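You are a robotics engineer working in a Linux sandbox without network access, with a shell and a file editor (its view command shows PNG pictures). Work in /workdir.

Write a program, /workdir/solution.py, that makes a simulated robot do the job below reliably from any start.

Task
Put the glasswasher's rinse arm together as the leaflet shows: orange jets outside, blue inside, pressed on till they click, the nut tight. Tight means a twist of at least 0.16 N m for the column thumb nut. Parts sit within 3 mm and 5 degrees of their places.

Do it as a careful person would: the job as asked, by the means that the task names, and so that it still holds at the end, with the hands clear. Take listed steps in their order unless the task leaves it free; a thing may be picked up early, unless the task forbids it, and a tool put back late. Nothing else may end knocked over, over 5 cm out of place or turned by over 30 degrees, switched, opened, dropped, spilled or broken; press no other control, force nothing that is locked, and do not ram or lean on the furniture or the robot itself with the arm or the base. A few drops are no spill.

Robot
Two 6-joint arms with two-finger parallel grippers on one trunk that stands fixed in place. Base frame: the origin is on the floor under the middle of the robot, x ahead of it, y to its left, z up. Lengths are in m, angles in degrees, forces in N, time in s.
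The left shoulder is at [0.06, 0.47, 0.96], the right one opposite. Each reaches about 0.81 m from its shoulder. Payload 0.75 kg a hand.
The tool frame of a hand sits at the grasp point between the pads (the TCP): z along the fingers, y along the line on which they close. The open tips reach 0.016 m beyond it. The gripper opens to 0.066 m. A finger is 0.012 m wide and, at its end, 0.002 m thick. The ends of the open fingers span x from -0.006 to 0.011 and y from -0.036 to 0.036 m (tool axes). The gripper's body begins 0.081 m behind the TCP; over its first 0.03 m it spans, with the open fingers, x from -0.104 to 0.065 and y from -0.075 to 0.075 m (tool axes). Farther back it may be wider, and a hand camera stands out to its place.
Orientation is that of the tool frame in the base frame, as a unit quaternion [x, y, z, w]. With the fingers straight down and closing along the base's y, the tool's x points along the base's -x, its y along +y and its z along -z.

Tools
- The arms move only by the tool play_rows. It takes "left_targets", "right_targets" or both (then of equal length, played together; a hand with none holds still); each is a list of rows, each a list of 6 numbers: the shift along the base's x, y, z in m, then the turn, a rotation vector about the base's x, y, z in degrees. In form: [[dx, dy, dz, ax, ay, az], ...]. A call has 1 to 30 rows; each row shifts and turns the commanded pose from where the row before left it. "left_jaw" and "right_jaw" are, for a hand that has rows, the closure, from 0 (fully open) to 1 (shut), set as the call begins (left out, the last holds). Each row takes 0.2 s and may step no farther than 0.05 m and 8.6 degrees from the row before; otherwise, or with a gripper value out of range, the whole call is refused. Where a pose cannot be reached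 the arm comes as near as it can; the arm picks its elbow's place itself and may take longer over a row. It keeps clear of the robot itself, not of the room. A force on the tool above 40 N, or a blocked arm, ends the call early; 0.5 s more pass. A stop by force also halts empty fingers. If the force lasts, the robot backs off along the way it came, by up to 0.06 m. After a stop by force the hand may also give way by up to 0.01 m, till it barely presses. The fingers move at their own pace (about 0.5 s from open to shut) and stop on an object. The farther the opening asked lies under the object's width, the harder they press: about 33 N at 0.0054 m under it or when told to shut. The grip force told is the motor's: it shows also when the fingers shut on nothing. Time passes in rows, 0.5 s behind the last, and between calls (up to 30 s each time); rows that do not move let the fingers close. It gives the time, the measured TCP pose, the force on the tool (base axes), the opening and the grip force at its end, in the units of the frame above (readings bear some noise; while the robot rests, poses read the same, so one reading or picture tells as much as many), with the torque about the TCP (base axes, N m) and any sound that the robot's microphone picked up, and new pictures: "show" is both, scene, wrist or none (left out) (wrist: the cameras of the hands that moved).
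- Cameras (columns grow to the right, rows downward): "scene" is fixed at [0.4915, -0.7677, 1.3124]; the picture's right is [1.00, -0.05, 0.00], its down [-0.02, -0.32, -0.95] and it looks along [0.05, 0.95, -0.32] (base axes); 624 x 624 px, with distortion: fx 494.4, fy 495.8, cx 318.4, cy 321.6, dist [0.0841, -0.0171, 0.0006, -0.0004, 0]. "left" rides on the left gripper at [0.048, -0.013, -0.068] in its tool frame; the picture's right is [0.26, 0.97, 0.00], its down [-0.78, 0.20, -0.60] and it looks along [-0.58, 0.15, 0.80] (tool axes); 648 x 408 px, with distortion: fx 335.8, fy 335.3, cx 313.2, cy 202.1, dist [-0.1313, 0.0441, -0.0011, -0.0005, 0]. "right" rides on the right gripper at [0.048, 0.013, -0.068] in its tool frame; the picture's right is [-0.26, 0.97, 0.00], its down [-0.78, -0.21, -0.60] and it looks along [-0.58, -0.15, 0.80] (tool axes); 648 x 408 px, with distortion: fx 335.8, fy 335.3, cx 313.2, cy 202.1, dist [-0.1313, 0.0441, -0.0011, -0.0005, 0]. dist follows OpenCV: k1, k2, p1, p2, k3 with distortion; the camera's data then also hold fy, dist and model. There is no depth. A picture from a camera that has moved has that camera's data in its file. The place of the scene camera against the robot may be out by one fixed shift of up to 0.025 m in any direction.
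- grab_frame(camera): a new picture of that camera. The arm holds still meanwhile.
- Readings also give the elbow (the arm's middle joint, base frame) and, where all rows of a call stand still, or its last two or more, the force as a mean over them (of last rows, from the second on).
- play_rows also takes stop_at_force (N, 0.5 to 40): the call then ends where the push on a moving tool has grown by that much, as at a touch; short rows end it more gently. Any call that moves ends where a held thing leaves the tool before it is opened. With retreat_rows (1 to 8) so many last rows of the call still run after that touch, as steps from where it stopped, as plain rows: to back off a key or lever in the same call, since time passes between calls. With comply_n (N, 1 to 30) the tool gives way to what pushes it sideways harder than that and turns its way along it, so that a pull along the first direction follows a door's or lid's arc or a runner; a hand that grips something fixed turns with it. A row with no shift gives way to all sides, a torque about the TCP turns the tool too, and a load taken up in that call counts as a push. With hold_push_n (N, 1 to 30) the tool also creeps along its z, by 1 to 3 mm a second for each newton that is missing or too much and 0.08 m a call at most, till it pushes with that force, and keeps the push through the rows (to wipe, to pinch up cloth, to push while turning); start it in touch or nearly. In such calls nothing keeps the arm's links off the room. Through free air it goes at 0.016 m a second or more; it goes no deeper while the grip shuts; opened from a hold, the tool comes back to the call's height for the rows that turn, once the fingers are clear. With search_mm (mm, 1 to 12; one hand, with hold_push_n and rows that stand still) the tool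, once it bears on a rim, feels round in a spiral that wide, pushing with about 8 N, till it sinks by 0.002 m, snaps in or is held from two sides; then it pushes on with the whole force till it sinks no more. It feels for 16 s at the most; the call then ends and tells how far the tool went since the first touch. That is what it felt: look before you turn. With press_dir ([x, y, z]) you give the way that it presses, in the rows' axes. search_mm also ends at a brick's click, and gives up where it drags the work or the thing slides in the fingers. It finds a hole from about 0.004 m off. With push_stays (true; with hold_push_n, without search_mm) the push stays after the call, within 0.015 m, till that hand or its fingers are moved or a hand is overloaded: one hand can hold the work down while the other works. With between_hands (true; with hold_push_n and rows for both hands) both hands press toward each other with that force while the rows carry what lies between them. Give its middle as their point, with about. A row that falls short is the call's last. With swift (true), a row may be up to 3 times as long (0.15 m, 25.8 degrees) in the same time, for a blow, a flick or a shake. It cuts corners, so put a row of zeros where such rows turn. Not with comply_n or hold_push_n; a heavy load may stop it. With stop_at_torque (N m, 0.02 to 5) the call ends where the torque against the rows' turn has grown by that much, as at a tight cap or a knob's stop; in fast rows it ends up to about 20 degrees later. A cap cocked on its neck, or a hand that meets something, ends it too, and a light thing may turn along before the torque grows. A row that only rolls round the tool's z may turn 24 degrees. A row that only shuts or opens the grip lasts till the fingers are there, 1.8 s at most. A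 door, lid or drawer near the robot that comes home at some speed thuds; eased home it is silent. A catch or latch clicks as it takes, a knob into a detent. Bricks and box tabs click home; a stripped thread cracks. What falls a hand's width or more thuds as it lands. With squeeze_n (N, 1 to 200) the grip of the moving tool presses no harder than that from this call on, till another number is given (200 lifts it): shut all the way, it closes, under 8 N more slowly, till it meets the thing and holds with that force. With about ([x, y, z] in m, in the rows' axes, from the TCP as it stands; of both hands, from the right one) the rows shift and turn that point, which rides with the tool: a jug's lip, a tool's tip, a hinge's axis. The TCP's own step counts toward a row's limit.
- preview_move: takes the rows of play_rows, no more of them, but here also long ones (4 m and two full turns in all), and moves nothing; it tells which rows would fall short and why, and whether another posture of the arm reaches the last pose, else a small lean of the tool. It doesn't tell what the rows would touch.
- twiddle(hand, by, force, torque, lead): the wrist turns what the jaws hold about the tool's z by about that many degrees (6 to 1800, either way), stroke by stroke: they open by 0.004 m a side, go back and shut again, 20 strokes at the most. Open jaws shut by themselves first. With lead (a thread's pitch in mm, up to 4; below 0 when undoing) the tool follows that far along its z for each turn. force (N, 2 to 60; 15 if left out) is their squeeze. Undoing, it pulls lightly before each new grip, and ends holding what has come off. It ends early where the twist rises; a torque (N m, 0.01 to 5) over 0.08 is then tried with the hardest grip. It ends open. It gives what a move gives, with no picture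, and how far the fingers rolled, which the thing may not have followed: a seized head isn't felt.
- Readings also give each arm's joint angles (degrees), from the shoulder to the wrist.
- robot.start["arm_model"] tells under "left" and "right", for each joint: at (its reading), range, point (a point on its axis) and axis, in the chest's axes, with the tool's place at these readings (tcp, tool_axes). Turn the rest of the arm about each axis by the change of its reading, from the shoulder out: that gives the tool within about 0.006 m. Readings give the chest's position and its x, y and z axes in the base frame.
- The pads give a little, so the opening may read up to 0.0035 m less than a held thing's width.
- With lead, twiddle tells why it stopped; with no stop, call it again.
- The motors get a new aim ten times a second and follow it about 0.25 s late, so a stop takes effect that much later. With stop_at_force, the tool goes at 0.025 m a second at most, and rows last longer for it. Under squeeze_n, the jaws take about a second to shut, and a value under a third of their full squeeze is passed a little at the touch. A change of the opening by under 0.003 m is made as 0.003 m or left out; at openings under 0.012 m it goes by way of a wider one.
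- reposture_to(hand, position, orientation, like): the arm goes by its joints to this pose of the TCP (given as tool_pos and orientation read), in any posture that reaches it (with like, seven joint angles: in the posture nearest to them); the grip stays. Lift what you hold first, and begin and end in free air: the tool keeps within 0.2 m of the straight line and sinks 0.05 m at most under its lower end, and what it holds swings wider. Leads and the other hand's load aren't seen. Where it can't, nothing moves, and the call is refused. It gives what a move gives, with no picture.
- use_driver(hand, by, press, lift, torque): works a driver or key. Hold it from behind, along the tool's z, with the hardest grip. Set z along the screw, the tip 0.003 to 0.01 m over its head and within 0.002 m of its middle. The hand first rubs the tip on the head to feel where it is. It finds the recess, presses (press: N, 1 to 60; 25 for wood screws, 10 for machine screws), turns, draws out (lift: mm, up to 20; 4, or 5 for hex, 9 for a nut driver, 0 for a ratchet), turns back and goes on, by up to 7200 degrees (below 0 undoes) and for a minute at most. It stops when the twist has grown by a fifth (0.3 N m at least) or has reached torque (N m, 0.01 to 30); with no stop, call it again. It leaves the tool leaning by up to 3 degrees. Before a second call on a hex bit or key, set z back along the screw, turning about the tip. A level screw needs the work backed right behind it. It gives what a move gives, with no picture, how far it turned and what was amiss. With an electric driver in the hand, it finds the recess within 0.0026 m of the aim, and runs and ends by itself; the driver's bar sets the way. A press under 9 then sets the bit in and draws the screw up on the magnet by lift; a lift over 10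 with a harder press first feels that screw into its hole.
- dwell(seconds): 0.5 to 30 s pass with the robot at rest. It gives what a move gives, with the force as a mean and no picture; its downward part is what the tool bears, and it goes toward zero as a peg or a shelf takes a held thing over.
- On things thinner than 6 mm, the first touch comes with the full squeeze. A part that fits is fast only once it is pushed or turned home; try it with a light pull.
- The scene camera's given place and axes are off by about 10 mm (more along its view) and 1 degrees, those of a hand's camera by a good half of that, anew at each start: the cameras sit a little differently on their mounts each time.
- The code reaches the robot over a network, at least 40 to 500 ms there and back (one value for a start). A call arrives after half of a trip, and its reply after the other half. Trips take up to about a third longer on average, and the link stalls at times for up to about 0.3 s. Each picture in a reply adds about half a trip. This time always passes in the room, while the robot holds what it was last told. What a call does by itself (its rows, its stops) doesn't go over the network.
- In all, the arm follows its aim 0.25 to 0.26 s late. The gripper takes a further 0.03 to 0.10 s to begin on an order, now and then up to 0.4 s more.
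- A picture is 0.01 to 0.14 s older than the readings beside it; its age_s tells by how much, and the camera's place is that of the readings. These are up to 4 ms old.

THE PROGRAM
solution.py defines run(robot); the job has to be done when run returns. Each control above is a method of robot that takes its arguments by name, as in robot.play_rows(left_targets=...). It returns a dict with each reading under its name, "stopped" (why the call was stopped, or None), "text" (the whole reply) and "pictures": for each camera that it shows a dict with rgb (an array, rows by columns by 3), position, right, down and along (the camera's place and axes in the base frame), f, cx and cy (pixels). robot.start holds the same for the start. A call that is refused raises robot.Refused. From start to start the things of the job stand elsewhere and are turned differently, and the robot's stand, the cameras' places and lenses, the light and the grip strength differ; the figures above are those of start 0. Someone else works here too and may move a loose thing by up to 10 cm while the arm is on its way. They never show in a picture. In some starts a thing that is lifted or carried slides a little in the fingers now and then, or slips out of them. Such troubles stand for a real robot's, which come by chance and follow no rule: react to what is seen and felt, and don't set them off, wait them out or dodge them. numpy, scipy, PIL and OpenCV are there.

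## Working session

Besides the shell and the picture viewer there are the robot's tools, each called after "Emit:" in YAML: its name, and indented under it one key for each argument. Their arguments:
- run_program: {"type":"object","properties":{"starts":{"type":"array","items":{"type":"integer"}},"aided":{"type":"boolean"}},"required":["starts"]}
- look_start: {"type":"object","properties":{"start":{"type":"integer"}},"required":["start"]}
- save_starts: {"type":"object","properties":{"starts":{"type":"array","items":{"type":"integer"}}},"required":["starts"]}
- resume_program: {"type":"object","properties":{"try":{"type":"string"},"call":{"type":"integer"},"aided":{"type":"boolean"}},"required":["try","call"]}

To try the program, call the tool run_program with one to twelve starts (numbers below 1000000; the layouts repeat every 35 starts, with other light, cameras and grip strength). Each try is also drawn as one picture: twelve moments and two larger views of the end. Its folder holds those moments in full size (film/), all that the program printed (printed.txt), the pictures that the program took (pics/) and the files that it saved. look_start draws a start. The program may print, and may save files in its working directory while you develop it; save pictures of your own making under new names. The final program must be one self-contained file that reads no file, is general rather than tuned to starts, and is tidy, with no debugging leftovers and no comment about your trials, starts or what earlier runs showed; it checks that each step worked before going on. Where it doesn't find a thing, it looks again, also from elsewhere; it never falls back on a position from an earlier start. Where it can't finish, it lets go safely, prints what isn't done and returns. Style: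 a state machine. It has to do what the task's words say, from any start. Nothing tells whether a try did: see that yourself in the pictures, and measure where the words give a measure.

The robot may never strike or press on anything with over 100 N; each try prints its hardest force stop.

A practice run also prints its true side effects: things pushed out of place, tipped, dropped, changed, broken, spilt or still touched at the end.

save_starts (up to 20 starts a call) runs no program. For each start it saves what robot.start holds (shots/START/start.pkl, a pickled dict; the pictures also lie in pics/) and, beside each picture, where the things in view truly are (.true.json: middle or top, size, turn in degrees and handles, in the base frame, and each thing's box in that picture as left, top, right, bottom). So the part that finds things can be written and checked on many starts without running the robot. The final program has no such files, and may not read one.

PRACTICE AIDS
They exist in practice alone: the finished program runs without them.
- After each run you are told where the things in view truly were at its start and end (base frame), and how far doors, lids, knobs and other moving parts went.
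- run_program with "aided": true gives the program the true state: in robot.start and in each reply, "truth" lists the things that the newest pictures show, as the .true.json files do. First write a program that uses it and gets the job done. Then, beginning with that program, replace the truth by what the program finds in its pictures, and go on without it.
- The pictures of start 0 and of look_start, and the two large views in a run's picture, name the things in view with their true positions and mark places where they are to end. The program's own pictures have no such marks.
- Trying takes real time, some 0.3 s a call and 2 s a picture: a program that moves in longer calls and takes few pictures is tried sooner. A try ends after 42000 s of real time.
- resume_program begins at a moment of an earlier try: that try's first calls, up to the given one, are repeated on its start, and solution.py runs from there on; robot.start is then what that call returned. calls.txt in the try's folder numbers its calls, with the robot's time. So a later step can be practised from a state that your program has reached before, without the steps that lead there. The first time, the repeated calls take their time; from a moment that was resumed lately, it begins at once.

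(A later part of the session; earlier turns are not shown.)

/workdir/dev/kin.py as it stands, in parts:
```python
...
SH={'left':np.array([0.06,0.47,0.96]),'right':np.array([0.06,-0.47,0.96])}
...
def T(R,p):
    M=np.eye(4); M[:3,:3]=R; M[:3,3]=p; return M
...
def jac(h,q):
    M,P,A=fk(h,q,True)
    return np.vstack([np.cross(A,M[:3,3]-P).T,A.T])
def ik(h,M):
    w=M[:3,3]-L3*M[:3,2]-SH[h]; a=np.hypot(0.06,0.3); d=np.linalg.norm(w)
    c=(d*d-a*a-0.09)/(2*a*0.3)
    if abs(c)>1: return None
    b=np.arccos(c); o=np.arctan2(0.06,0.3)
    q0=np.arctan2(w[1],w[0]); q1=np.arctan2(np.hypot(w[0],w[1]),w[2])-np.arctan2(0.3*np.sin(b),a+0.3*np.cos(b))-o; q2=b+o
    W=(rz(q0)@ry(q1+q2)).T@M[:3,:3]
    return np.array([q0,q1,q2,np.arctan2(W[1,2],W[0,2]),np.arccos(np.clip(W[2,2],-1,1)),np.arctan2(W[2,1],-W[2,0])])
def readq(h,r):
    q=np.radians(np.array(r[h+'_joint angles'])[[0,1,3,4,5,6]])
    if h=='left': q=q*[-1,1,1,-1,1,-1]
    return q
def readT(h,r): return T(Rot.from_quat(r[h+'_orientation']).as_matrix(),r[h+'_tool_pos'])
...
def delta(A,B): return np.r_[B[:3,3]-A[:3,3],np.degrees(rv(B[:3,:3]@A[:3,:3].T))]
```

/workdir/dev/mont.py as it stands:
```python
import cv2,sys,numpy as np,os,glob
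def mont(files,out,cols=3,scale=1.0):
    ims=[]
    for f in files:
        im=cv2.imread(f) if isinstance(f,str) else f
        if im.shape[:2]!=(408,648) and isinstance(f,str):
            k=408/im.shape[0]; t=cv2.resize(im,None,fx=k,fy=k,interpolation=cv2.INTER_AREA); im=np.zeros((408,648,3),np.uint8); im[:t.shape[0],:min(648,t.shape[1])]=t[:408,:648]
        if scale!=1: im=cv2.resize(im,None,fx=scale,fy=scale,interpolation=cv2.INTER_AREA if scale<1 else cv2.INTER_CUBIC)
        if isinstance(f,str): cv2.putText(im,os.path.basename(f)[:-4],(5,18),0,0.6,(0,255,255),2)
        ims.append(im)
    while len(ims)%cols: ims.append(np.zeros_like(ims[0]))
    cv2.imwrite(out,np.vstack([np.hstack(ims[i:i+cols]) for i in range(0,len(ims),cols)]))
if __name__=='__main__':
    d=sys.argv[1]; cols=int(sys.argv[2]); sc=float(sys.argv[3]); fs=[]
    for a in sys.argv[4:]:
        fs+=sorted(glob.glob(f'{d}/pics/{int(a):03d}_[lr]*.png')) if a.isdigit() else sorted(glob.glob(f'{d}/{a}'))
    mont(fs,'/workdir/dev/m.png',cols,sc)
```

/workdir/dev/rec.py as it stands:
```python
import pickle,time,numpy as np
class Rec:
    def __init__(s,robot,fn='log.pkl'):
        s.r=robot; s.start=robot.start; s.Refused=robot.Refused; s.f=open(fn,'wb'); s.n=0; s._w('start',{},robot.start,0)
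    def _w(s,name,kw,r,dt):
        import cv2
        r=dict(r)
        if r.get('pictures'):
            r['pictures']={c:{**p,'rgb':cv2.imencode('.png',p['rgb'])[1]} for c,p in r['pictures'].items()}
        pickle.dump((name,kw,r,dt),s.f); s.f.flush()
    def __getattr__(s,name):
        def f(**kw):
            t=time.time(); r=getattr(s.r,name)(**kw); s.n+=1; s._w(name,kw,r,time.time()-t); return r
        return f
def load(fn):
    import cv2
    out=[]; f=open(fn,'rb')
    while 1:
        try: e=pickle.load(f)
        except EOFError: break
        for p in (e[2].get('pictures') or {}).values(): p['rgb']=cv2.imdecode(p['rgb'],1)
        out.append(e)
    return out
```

```bash
cd /workdir
cat > dev/an1.py <<'E'
import sys; sys.path.insert(0,'/workdir/dev')
from kin import *; from rec import load
np.set_printoptions(precision=2,suppress=True,linewidth=170)
for s in [0,5,17]:
  L=load(f'runs/005_start{s}/log.pkl')
  for h in SH:
    cmd=readT(h,L[0][2]); E=[];TAU=[];DQ=[];Q=[]; qp=readq(h,L[0][2])
    for name,kw,r,dt in L[1:]:
        for row in kw[h+'_targets']:
            cmd=T(Rot.from_rotvec(np.radians(row[3:])).as_matrix()@cmd[:3,:3],cmd[:3,3]+row[:3])
        q=ik(h,readT(h,r)); qc=ik(h,cmd)
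        E.append(np.degrees(qc-q)); TAU.append(jac(h,q).T@np.r_[r[h+'_force'],r[h+'_moment']]); DQ.append(np.degrees(q-qp)); qp=q;Q.append(np.degrees(q))
    E,TAU,DQ,Q=map(np.array,(E,TAU,DQ,Q))
    print(s,h)
    for j in range(6):
        m=np.abs(DQ[:31,j])>5
        A=np.c_[np.ones(m.sum()),np.sign(DQ[:31,j][m])]
        c=np.linalg.lstsq(A,E[:31,j][m],rcond=None)[0]; res=(E[:31,j][m]-A@c).std()
        k=np.polyfit(E[:,j],TAU[:,j],1)
        print('  j',j,'bias,dead',c,'res %.2f'%res,' tau/deg',k,'res %.2f'%(TAU[:,j]-np.polyval(k,E[:,j])).std())
    if s==0 and h=='left':
        for i in range(31,61): print(Q[i],E[i],TAU[i])
E
python3 dev/an1.py
```

```text
0 left
  j 0 bias,dead [-0.37  0.06] res 0.24  tau/deg [-0.06  0.02] res 0.42
  j 1 bias,dead [-0.58  0.63] res 0.38  tau/deg [0.12 0.42] res 1.17
  j 2 bias,dead [0.41 0.24] res 1.14  tau/deg [-1.54  0.17] res 3.25
  j 3 bias,dead [0.48 0.18] res 0.44  tau/deg [-0.1   0.06] res 0.15
  j 4 bias,dead [-0.78  0.16] res 0.84  tau/deg [0.63 0.23] res 2.24
  j 5 bias,dead [-0.26  0.16] res 0.36  tau/deg [-0.03 -0.01] res 0.03
[-31.08  12.14  76.27  -0.38  91.94 -11.17] [-0.21  0.41 -0.71  0.38 -0.04 -0.12] [-0.33  1.17  4.38 -0.05  2.52  0.02]
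[-31.11  12.59  75.62  -0.31  92.28 -11.2 ] [-0.04  0.32 -0.58  0.31 -0.24  0.05] [-0.06  1.15  3.95  0.04  2.21  0.  ]
[-30.85  13.05  75.09  -0.31  92.36 -10.94] [-0.16  0.22 -0.55  0.31 -0.17 -0.07] [-0.31  1.77  4.52 -0.05  2.31 -0.04]
[-30.81  13.34  74.57  -0.38  92.44 -10.78] [-0.07  0.29 -0.54  0.38 -0.09 -0.09] [-0.44  1.4   4.37 -0.12  2.4   0.  ]
[-30.59  13.68  74.02  -0.42  92.75 -10.69] [-0.14  0.31 -0.52  0.42 -0.24 -0.05] [-0.03  1.06  4.29  0.05  2.54 -0.01]
[-30.6   13.71  73.98  -0.42  92.76 -10.69] [-0.27 -0.08  0.04  0.42 -0.41 -0.18] [ 0.37 -0.63 -1.43  0.26 -0.68 -0.01]
[-30.66  13.65  74.2   -0.31  92.64 -10.75] [-0.34 -0.39  0.34  0.31 -0.45 -0.26] [-0.08 -0.95 -2.98  0.05 -1.7  -0.  ]
[-30.76  13.7   74.53  -0.37  92.73 -10.74] [-0.39 -0.79  0.51  0.37 -0.68 -0.41] [-0.15 -1.1  -3.84  0.   -2.16  0.01]
[-30.75  13.58  75.42  -0.38  92.32 -10.73] [-0.54 -1.03  0.13  0.38 -0.43 -0.56] [ 0.08 -0.25 -4.08  0.1  -2.88  0.03]
[-31.    13.22  75.79  -0.39  92.32 -10.98] [-0.42 -1.02  0.26  0.39 -0.57 -0.45] [ 0.09 -0.39 -4.5   0.07 -3.03  0.04]
[-31.04  12.89  76.16  -0.39  92.28 -11.01] [-0.16 -0.9   0.19  0.39 -0.61 -0.18] [-0.11 -0.24 -4.5  -0.   -3.18 -0.03]
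[-30.84  12.72  76.45  -0.38  92.15 -10.92] [-0.13 -0.95  0.2   0.38 -0.58 -0.04] [ 0.15 -0.23 -4.37  0.17 -3.04  0.01]
[-30.56  12.71  76.49  -0.38  92.13 -10.64] [-0.17 -1.15  0.46  0.38 -0.64 -0.08] [-0.06 -0.72 -4.75  0.02 -3.03 -0.02]
[-30.32  12.44  76.92  -0.37  91.96 -10.4 ] [-0.18 -1.09  0.32  0.37 -0.55 -0.09] [-0.07 -0.41 -4.42 -0.01 -2.91 -0.02]
[-30.02  12.19  77.25  -0.36  91.9  -10.11] [-0.23 -1.04  0.28  0.36 -0.57 -0.15] [-0.25 -0.06 -4.5  -0.09 -3.18 -0.01]
[-30.02  12.19  77.25  -0.36  91.9  -10.11] [-0.47 -0.84 -0.01  0.36 -0.49 -0.39] [ 0.01  0.37 -2.74  0.1  -2.08  0.03]
[-30.28  12.25  77.18  -0.37  91.9  -10.25] [-0.45 -0.69 -0.23  0.37 -0.41 -0.48] [ 0.29  1.04 -0.66  0.18 -0.97  0.02]
[-30.48  12.14  77.27  -0.33  91.81 -10.46] [-0.48 -0.37 -0.61  0.33 -0.23 -0.51] [0.35 1.57 1.71 0.24 0.43 0.03]
[-30.75  12.17  76.9   -0.37  91.89 -10.73] [-0.44 -0.19 -0.55  0.37 -0.23 -0.47] [-0.05  1.3   2.43  0.04  1.07  0.01]
[-31.03  12.16  76.65  -0.39  91.9  -11.  ] [-0.4   0.04 -0.6   0.39 -0.15 -0.43] [0.08 1.64 3.73 0.11 1.78 0.04]
[-31.05  12.11  76.48  -0.35  92.01 -11.03] [-0.38  0.1  -0.83  0.35  0.13 -0.4 ] [ 0.08  1.45  3.9   0.11  1.95 -0.01]
[-31.02  12.17  75.84  -0.35  92.58 -11.  ] [-0.41  0.06 -0.6   0.35 -0.06 -0.43] [0.26 1.57 3.91 0.21 1.9  0.03]
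[-31.05  12.19  75.44  -0.4   93.08 -11.03] [-0.38  0.06 -0.61  0.4  -0.16 -0.4 ] [-0.07  1.69  3.73  0.    1.7  -0.02]
[-31.02  12.22  74.81  -0.46  93.53 -11.01] [-0.41  0.06 -0.39  0.46 -0.23 -0.42] [-0.02  1.55  4.04  0.06  2.05  0.04]
[-31.05  12.26  74.56  -0.4   93.89 -11.04] [-0.38  0.04 -0.56  0.4  -0.19 -0.39] [ 0.3   1.37  3.74  0.16  1.89 -0.01]
[-31.02  12.18  74.63  -0.46  93.75 -11.02] [-0.41  0.09 -0.21  0.46 -0.44 -0.41] [ 0.2   0.41  1.49  0.11  0.97 -0.02]
[-31.04  12.24  74.58  -0.42  93.63 -11.02] [-0.39  0.01  0.25  0.42 -0.71 -0.4 ] [ 0.16 -0.8  -1.02  0.11 -0.07  0.01]
[-31.1   12.21  74.91  -0.34  93.12 -11.08] [-0.33  0.02  0.34  0.34 -0.59 -0.35] [ 0.01 -1.37 -2.21  0.02 -0.67  0.02]
[-31.02  12.26  75.44  -0.46  92.86 -11.01] [-0.41 -0.04  0.21  0.46 -0.73 -0.42] [ 0.26 -1.03 -1.4   0.16 -0.24  0.03]
[-31.06  12.2   75.97  -0.38  92.17 -11.04] [-0.37 -0.    0.08  0.38 -0.42 -0.39] [ 0.12 -1.43 -2.69  0.06 -1.05 -0.01]
0 right
  j 0 bias,dead [0.31 0.05] res 0.29  tau/deg [-0.78  0.29] res 0.62
  j 1 bias,dead [-0.26  0.55] res 0.33  tau/deg [0.77 0.73] res 0.94
  j 2 bias,dead [-0.03  0.37] res 0.62  tau/deg [-2.38 -0.67] res 2.89
  j 3 bias,dead [-0.46  0.1 ] res 0.66  tau/deg [-0.05  0.02] res 0.16
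  j 4 bias,dead [-0.67  0.22] res 0.78  tau/deg [ 0.02 -0.65] res 2.24
  j 5 bias,dead [0.14 0.07] res 0.43  tau/deg [-0.03  0.01] res 0.03
5 left
  j 0 bias,dead [-0.55  0.02] res 0.33  tau/deg [0.61 0.52] res 0.47
  j 1 bias,dead [-0.21  0.34] res 0.68  tau/deg [0.33 0.34] res 1.21
  j 2 bias,dead [0.51 0.37] res 1.07  tau/deg [-1.75  0.34] res 3.25
  j 3 bias,dead [0.69 0.11] res 0.52  tau/deg [ 0.1  -0.07] res 0.20
  j 4 bias,dead [-0.89 -0.05] res 0.94  tau/deg [0.25 0.18] res 2.31
  j 5 bias,dead [-0.43  0.19] res 0.49  tau/deg [-0.04 -0.02] res 0.03
5 right
  j 0 bias,dead [0.34 0.04] res 0.25  tau/deg [-0.22  0.12] res 0.38
  j 1 bias,dead [-0.48  0.5 ] res 0.45  tau/deg [0.56 0.82] res 0.92
  j 2 bias,dead [0.2  0.45] res 0.80  tau/deg [-2.29 -0.12] res 2.80
  j 3 bias,dead [-0.61  0.16] res 0.38  tau/deg [-0.17 -0.14] res 0.14
  j 4 bias,dead [-0.46  0.09] res 0.62  tau/deg [0.51 0.02] res 2.15
  j 5 bias,dead [0.33 0.14] res 0.37  tau/deg [-0.03  0.01] res 0.03
17 left
  j 0 bias,dead [-0.22  0.04] res 0.24  tau/deg [-0.63 -0.17] res 0.41
  j 1 bias,dead [-0.49  0.57] res 0.45  tau/deg [0.3  0.47] res 1.01
  j 2 bias,dead [0.25 0.33] res 0.57  tau/deg [-3.28 -0.01] res 2.52
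  j 3 bias,dead [0.45 0.15] res 0.47  tau/deg [-0.17  0.1 ] res 0.14
  j 4 bias,dead [-0.57  0.26] res 0.56  tau/deg [1.08 0.11] res 2.06
  j 5 bias,dead [-0.21  0.06] res 0.38  tau/deg [-0.03 -0.01] res 0.03
17 right
  j 0 bias,dead [ 0.52 -0.05] res 0.32  tau/deg [-0.46  0.26] res 0.39
  j 1 bias,dead [-0.47  0.51] res 0.80  tau/deg [-0.2   0.31] res 1.04
  j 2 bias,dead [0.64 0.1 ] res 1.07  tau/deg [-0.7  -0.23] res 2.97
  j 3 bias,dead [-0.82 -0.09] res 0.58  tau/deg [-0.08 -0.12] res 0.19
  j 4 bias,dead [-0.92  0.19] res 1.00  tau/deg [-0.22 -0.59] res 1.92
  j 5 bias,dead [0.31 0.05] res 0.45  tau/deg [-0.04  0.01] res 0.03
```

```bash
cd /workdir; cat > dev/cam.py <<'E'
import cv2,numpy as np
from kin import *
def camT(p):
    R=np.c_[p['right'],p['down'],p['along']]; u,s,v=np.linalg.svd(R); return T(u@v,p['position'])
def K(p): return np.array([[p['f'],0,p['cx']],[0,p['fy'],p['cy']],[0,0,1]])
def projc(p,X):
    x=X[...,0]/X[...,2]; y=X[...,1]/X[...,2]; k1,k2,p1,p2,k3=p['dist']; r2=x*x+y*y; d=1+r2*(k1+r2*(k2+r2*k3))
    return np.stack([p['f']*(x*d+2*p1*x*y+p2*(r2+2*x*x))+p['cx'],p['fy']*(y*d+p1*(r2+2*y*y)+2*p2*x*y)+p['cy']],-1)
def proj(p,C,X): return projc(p,(X-C[:3,3])@C[:3,:3])
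def rays(p,uv):
    n=cv2.undistortPointsIter(np.asarray(uv,float).reshape(-1,1,2),K(p),np.array(p['dist'],float),None,None,(3,20,1e-9)).reshape(-1,2)
    return np.c_[n,np.ones(len(n))]
def ortho(p,C,img,x0,x1,y0,y1,z,res):
    xs=np.arange(x0,x1,res); ys=np.arange(y0,y1,res); X=np.stack([*np.meshgrid(xs,ys,indexing='ij'),np.full((len(xs),len(ys)),z)],-1)
    Xc=(X-C[:3,3])@C[:3,:3]; ok=(Xc[...,2]>0.02)&(np.hypot(Xc[...,0],Xc[...,1])<1.45*Xc[...,2])
    uv=projc(p,Xc).astype(np.float32); uv[~ok]=-10
    return cv2.remap(img,uv[...,0],uv[...,1],cv2.INTER_LINEAR),uv
E
cat > dev/an2.py <<'E'
import sys; sys.path.insert(0,'/workdir/dev')
from cam import *; from rec import load
np.set_printoptions(precision=4,suppress=True,linewidth=170)
L=load('runs/005_start5/log.pkl'); ims=[]
for i in range(1,7):
    p=L[i][2]['pictures']['left']; C=camT(p)
    ims.append(ortho(p,C,p['rgb'][:,:,::-1].copy(),0.25,0.8,-0.1,0.55,0.906,0.001)[0])
cv2.imwrite('dev/m.png',np.vstack([np.hstack(ims[:3]),np.hstack(ims[3:])]))
for s in [0,5,17]:
  L=load(f'runs/005_start{s}/log.pkl')
  for h in SH:
    Ms=[np.linalg.inv(readT(h,L[i][2]))@camT(L[i][2]['pictures'][h]) for i in range(0,32)]
    M=np.mean(Ms,0); p=L[0][2]['pictures'][h]
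    print(s,h,M[:3].T.ravel(),np.std(Ms,0)[:3,3]*1000,p['f'],p['fy'],p['cx'],p['cy'],p['dist'],p['rgb'].shape)
E
python3 dev/an2.py
```

```text
0 left [ 0.2575  0.9663 -0.0003 -0.7765  0.2067 -0.5953 -0.5752  0.1535  0.8035  0.0472 -0.0138 -0.0675] [0.8086 0.4618 0.3277] 335.8 335.3 313.2 202.1 [-0.1313  0.0441 -0.0011 -0.0005  0.    ] (408, 648, 3)
0 right [-0.2549  0.967  -0.0006 -0.7767 -0.2051 -0.5955 -0.576  -0.1513  0.8033  0.0473  0.0129 -0.0671] [0.3674 0.4379 0.2495] 335.8 335.3 313.2 202.1 [-0.1313  0.0441 -0.0011 -0.0005  0.    ] (408, 648, 3)
5 left [ 0.2557  0.9668 -0.0011 -0.7758  0.2045 -0.5969 -0.5768  0.1535  0.8023  0.0468 -0.0136 -0.0676] [0.704  0.7161 0.3645] 335.8 335.3 313.2 202.1 [-0.1313  0.0441 -0.0011 -0.0005  0.    ] (408, 648, 3)
5 right [-0.256   0.9667 -0.0008 -0.7751 -0.2058 -0.5973 -0.5776 -0.1523  0.802   0.0473  0.013  -0.067 ] [0.3676 0.2597 0.1803] 335.8 335.3 313.2 202.1 [-0.1313  0.0441 -0.0011 -0.0005  0.    ] (408, 648, 3)
17 left [ 0.2571  0.9664 -0.0004 -0.7754  0.2061 -0.5969 -0.5768  0.1538  0.8023  0.046  -0.0121 -0.0674] [0.5585 1.0436 0.4716] 335.8 335.3 313.2 202.1 [-0.1313  0.0441 -0.0011 -0.0005  0.    ] (408, 648, 3)
17 right [-0.2549  0.967  -0.0001 -0.7759 -0.2046 -0.5968 -0.5771 -0.152   0.8024  0.0478  0.013  -0.0668] [0.5848 0.4235 0.2068] 335.8 335.3 313.2 202.1 [-0.1313  0.0441 -0.0011 -0.0005  0.    ] (408, 648, 3)
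```

View /workdir/dev/m.png

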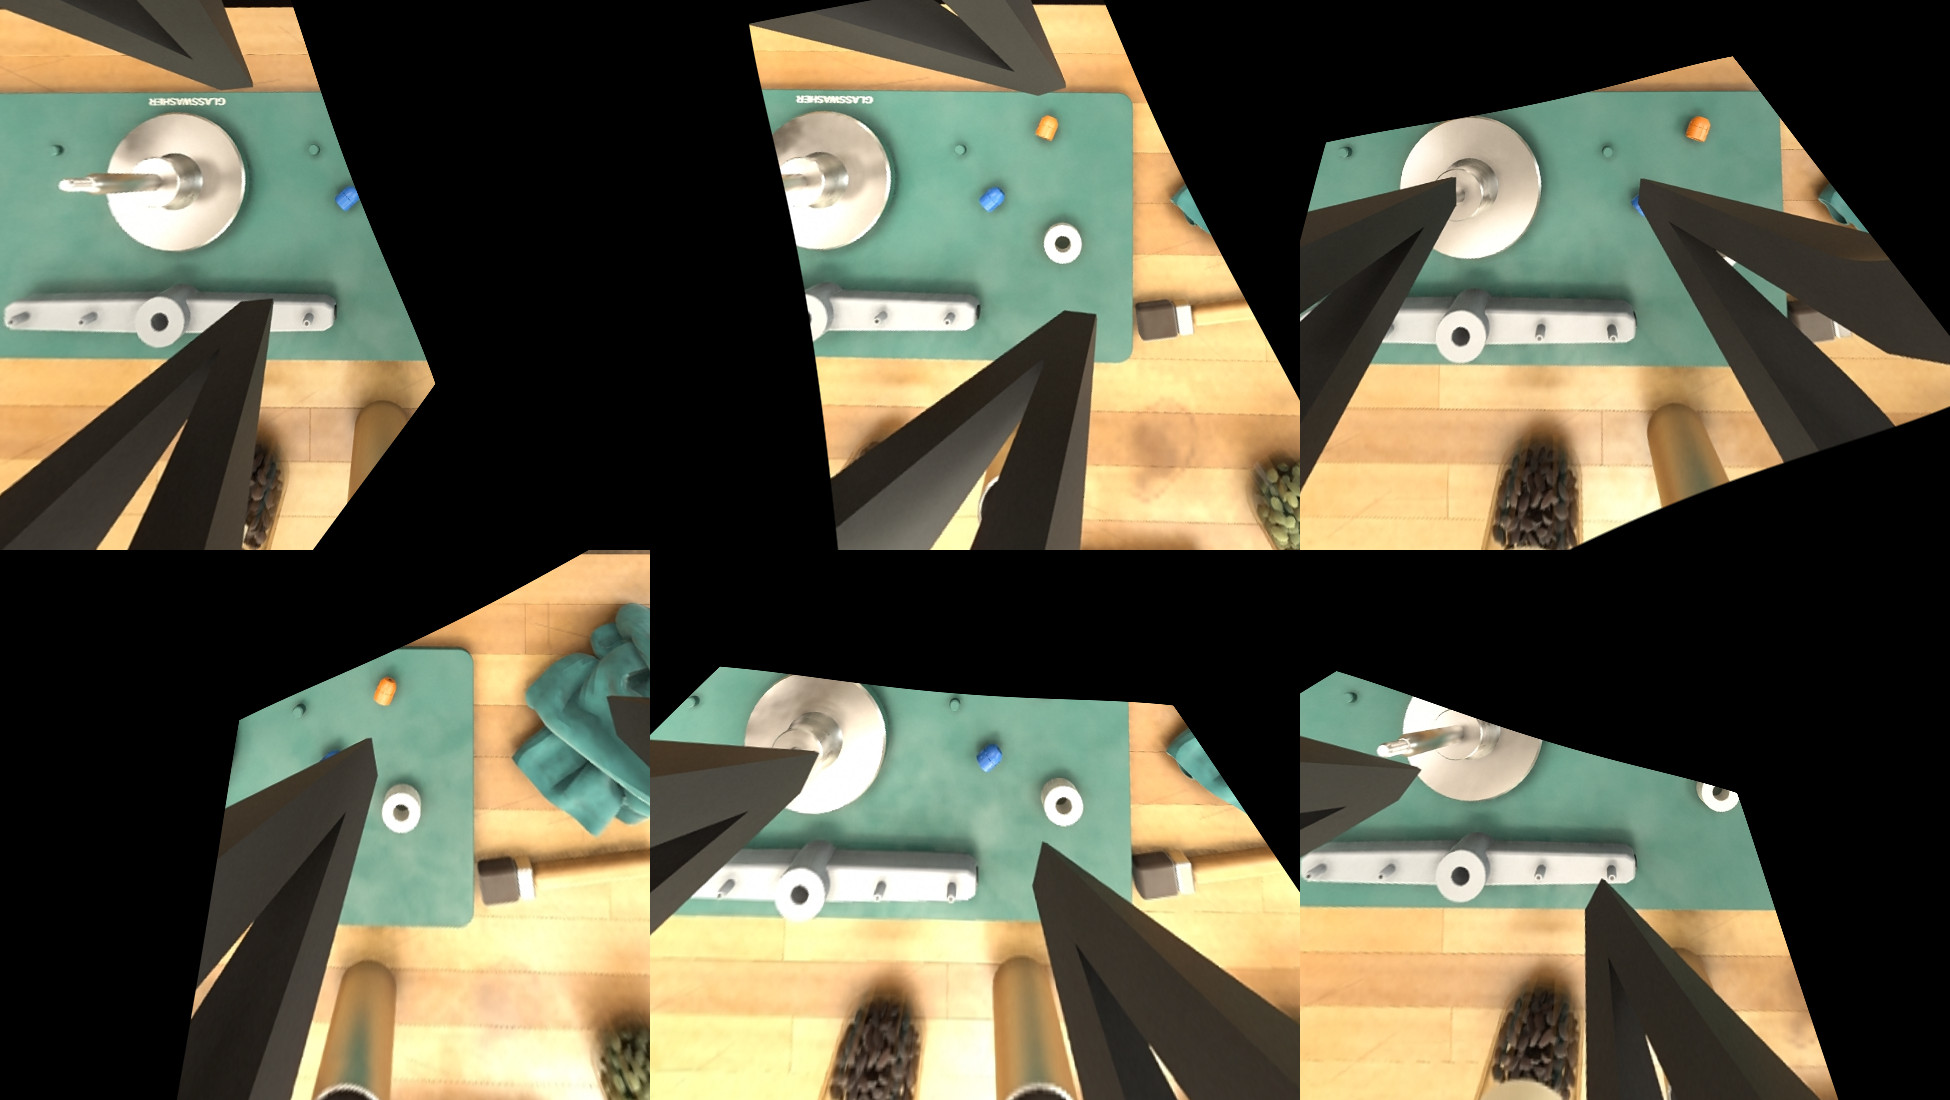

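```bash
cd /workdir; cat > dev/an3.py <<'E'
import sys; sys.path.insert(0,'/workdir/dev')
from cam import *; from rec import load
np.set_printoptions(precision=2,suppress=True,linewidth=170)
L=load('runs/005_start17/log.pkl');h='left'
M0=None
for i,(n,kw,r,dt) in enumerate(L):
    if r.get('pictures') and (i<14 or i>30):
        M=np.linalg.inv(readT(h,r))@camT(r['pictures'][h])
        if M0 is None: M0=M
        print(i,M[:3,3]*1000,delta(M0,M)[3:],r['pictures'][h]['age_s'],np.degrees(ik(h,readT(h,r))-readq(h,r)),np.degrees(readq(h,r)), len(kw.get(h+'_targets',[])), r['clock'], round(dt,1))
E
python3 dev/an3.py; python3 dev/mont.py runs/005_start17 2 0.75 'pics/06[2-9]_*.png' 'pics/0[7-9]*_*.png'; ls runs/005_start17/pics | tail -20
```

```text
0 [ 45.45 -13.01 -67.58] [0. 0. 0.] 0.021 [-0.03 -0.18  0.23  0.04 -0.14 -0.03] [-49.4   2.9  72.9  -0.1 105.1 -49.3] 0 0.0 0
1 [ 45.83 -13.62 -68.33] [ 0.13 -0.03  0.03] 0.045 [-0.01 -0.05  0.06  0.1  -0.03 -0.06] [-35.9  10.9  60.4 -24.  108.8 -81.6] 11 2.9 6.1
2 [ 45.27 -12.5  -68.46] [0.02 0.05 0.01] 0.016 [ 0.02 -0.22  0.24 -0.02 -0.18 -0.03] [-22.2  14.4  69.8  -5.7 119.2 -14.4] 17 7.2 7.9
3 [ 47.67 -10.64 -67.07] [ 0.07  0.04 -0.05] 0.044 [-0.04 -0.14  0.12  0.   -0.08 -0.03] [-27.1  17.6  57.2  -6.9  98.9  59.5] 17 11.5 8.0
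4 [ 45.92 -14.03 -66.94] [0.05 0.01 0.01] 0.038 [-0.1  -0.14  0.2   0.14 -0.11 -0.18] [-28.8  -3.9  91.7  14.5  79.7 -70. ] 18 16.0 8.0
5 [ 45.53 -13.06 -67.55] [ 0.09 -0.06 -0.07] 0.019 [ 0.   -0.05  0.03  0.09 -0.06  0.04] [-15.4   2.5  85.2  -5.1  91.3 -29.5] 7 18.3 4.9
6 [ 45.18 -13.15 -67.37] [-0.04 -0.04 -0.02] 0.04 [ 0.04 -0.11  0.14 -0.06 -0.05  0.03] [-25.8  20.3  60.   -5.4 105.6 -30.2] 13 21.8 6.3
7 [ 46.55 -10.97 -66.95] [0.02 0.03 0.02] 0.036 [ 0.01 -0.12  0.19 -0.02 -0.16 -0.07] [-32.5   3.8  76.1  -4.6  78.4  30.3] 16 25.9 7.4
8 [ 46.28 -10.99 -67.68] [ 0.04 -0.02  0.03] 0.041 [-0.08 -0.1   0.07  0.01 -0.06 -0.18] [-15.7 -10.9  90.    3.8 108.2  39. ] 7 28.2 5.0
9 [ 45.94 -11.47 -66.92] [-0.03  0.02 -0.09] 0.037 [ 0.03 -0.12  0.26 -0.08 -0.13  0.15] [-16.4  20.6  61.6 -19.4  79.6  22. ] 14 31.9 7.8
10 [ 45.45 -12.77 -68.21] [ 0.06 -0.03  0.  ] 0.022 [-0.02 -0.08  0.06  0.09 -0.07 -0.  ] [-34.5  15.   73.9 -22.1 106.1 -37.4] 17 36.2 8.1
11 [ 46.8  -10.76 -68.47] [-0.01  0.06 -0.02] 0.034 [ 0.02 -0.14  0.1  -0.13 -0.08 -0.05] [-16.1   4.3  75.1   5.  121.8  57.8] 11 39.3 7.0
12 [ 45.67 -13.69 -67.36] [-0.04 -0.06  0.04] 0.02 [ 0.   -0.1   0.21 -0.02 -0.15 -0.06] [-15.1   6.   77.   -9.1  89.  -41.3] 15 43.2 6.2
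13 [ 46.04 -11.03 -67.34] [-0.01 -0.04 -0.09] 0.033 [-0.02 -0.1   0.13  0.01 -0.03  0.09] [-10.8   9.8  74.5  -7.3  88.8  37.3] 11 46.3 6.0
31 [ 45.46 -12.27 -67.4 ] [-0.03  0.01 -0.04] 0.027 [ 0.04 -0.16  0.16 -0.09 -0.05  0.03] [-31.3  11.7  77.   -0.5  91.6 -11.5] 7 101.2 5.3
62 [ 45.09 -11.91 -67.5 ] [-0.05 -0.04 -0.01] 0.029 [ 0.03 -0.21  0.22 -0.09 -0.05 -0.02] [-31.1  12.4  75.9  -0.5  92.  -10.9] 3 135.0 3.1
63 [ 45.05 -12.01 -67.6 ] [-0.05 -0.01 -0.  ] 0.037 [ 0.03 -0.23  0.21 -0.09 -0.12 -0.02] [-31.1  12.4  76.   -0.5  92.  -10.9] 3 136.7 3.2
64 [ 44.96 -11.97 -67.6 ] [-0.06  0.    0.01] 0.044 [ 0.02 -0.25  0.25 -0.09 -0.14 -0.03] [-31.1  12.4  76.   -0.5  92.  -10.9] 3 138.3 3.5
65 [ 44.99 -11.88 -67.6 ] [-0.06  0.01  0.  ] 0.031 [ 0.01 -0.24  0.26 -0.09 -0.16 -0.04] [-31.1  12.4  76.   -0.5  92.  -10.9] 3 140.2 3.4
046_left.json
046_left.png
046_right.json
046_right.png
082_left.json
082_left.png
082_right.json
082_right.png
083_left.json
083_left.png
083_right.json
083_right.png
084_left.json
084_left.png
084_right.json
084_right.png
086_left.json
086_left.png
086_right.json
086_right.png
```

```bash
cd /workdir; cat > dev/ba0.py <<'E'
import sys,pickle,time; sys.path.insert(0,'/workdir/dev')
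from cam import *; from rec import load
from scipy.optimize import least_squares
from scipy import sparse
np.set_printoptions(precision=2,suppress=True,linewidth=170)
s=int(sys.argv[1]); L=load(f'runs/005_start{s}/log.pkl')
F=[]
sift=cv2.SIFT_create(1500,contrastThreshold=0.02)
RES=0.0009
for h in SH:
    dark=np.median([L[i][2]['pictures'][h]['rgb'].max(2) for i in range(32)],0)<75
    fm=cv2.dilate(dark.astype(np.uint8),np.ones((9,9)))
    for i in range(32):
        r=L[i][2]; p=r['pictures'][h]; C=camT(p)
        g=cv2.cvtColor(p['rgb'],cv2.COLOR_RGB2GRAY)
        o,uv=ortho(p,C,g,0.25,0.95,-0.55,0.7,0.905,RES)
        m=cv2.remap(1-fm,uv[...,0],uv[...,1],cv2.INTER_NEAREST)
        lo=np.log(o.astype(np.float32)+10); mf=m.astype(np.float32)
        bl=cv2.GaussianBlur(lo*mf,(0,0),10)/(cv2.GaussianBlur(mf,(0,0),10)+1e-4)
        e=(128+127*np.tanh((lo-bl)*mf*7)).astype(np.uint8)
        kp=sift.detect(e,cv2.erode(m,np.ones((11,11))))
        seen=set(); k2=[]
        for k in kp:
            if k.pt not in seen and k.size<14: seen.add(k.pt); k.angle=0; k2.append(k)
        kp,d=sift.compute(e,k2)
        xy=np.array([k.pt for k in kp]); X=np.c_[0.25+xy[:,1]*RES,-0.55+xy[:,0]*RES,np.full(len(xy),0.905)]
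        F.append(dict(h=h,i=i,p={k:v for k,v in p.items() if k!='rgb'},C=C,X=X,uv=proj(p,C,X),d=d,tool=readT(h,r),q=readq(h,r),force=r[h+'_force']))
        if h=='left' and i==2: cv2.imwrite('dev/m.png',cv2.drawKeypoints(e,kp,None,(0,0,255)))
print([len(f['X']) for f in F])
par={}
def find(a):
    while par.setdefault(a,a)!=a: a=par[a]
    return a
bf=cv2.BFMatcher(); cnt=[]
for a in range(len(F)):
    for b in range(a):
        A,B=F[a],F[b]
        D=np.linalg.norm(A['X'][:,None,:2]-B['X'][None,:,:2],axis=2)
        if (D<0.04).any(1).sum()<30: continue
        S=(A['d']**2).sum(1)[:,None]+(B['d']**2).sum(1)[None]-2*A['d']@B['d'].T; S[D>0.045]=1e9
        j=S.argmin(1); b2=np.partition(S,1,axis=1)[:,:2]; ok=(b2[:,0]<0.6*b2[:,1])&(b2[:,0]<300**2)&(S.argmin(0)[j]==np.arange(len(j)))
        ia=np.nonzero(ok)[0]; ib=j[ok]
        if len(ia)<15: continue
        Hm,inl=cv2.findHomography(A['X'][ia,:2]*1000,B['X'][ib,:2]*1000,cv2.RANSAC,4.0)
        if Hm is None or inl.sum()<12: continue
        cnt.append(inl.sum())
        for u,v in zip(ia[inl.ravel()>0],ib[inl.ravel()>0]): par[find((a,u))]=find((b,v))
tr={}
for k in list(par): tr.setdefault(find(k),[]).append(k)
tr=[t for t in tr.values() if len(t)>=3 and len({a for a,_ in t})==len(t)]
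print('pairs',len(cnt),np.median(cnt),'tracks',len(tr),'obs',sum(map(len,tr)))
for f in F: del f['d']
pickle.dump((F,tr,L[0][2]['truth']),open(f'dev/tracks{s}.pkl','wb'))
E
time python3 dev/ba0.py 5; python3 dev/ba0.py 0 | tail -1; python3 dev/ba0.py 17 | tail -1
```

```text
[1156, 1046, 1113, 1120, 1193, 1150, 1175, 1164, 1189, 1117, 1154, 1191, 1138, 1143, 1170, 1100, 1147, 1120, 1193, 1183, 1166, 821, 1200, 1174, 1197, 1154, 798, 786, 1117, 1177, 1173, 1155, 1164, 1174, 1077, 1135, 1138, 1156, 1158, 1156, 1148, 1129, 1160, 1180, 1191, 1152, 1134, 1147, 1211, 1138, 1151, 1119, 1170, 1136, 1188, 1045, 1156, 1138, 1178, 1209, 1197, 1123, 1209, 1167]
pairs 910 28.0 tracks 2706 obs 13963
pairs 1068 35.0 tracks 3933 obs 22165
pairs 804 31.0 tracks 2462 obs 12849
real	2m3.306s
user	3m39.387s
sys	0m2.519s
/workdir/dev/cam.py:16: RuntimeWarning: overflow encountered in cast
  uv=projc(p,Xc).astype(np.float32); uv[~ok]=-10
/workdir/dev/cam.py:16: RuntimeWarning: overflow encountered in cast
  uv=projc(p,Xc).astype(np.float32); uv[~ok]=-10
```

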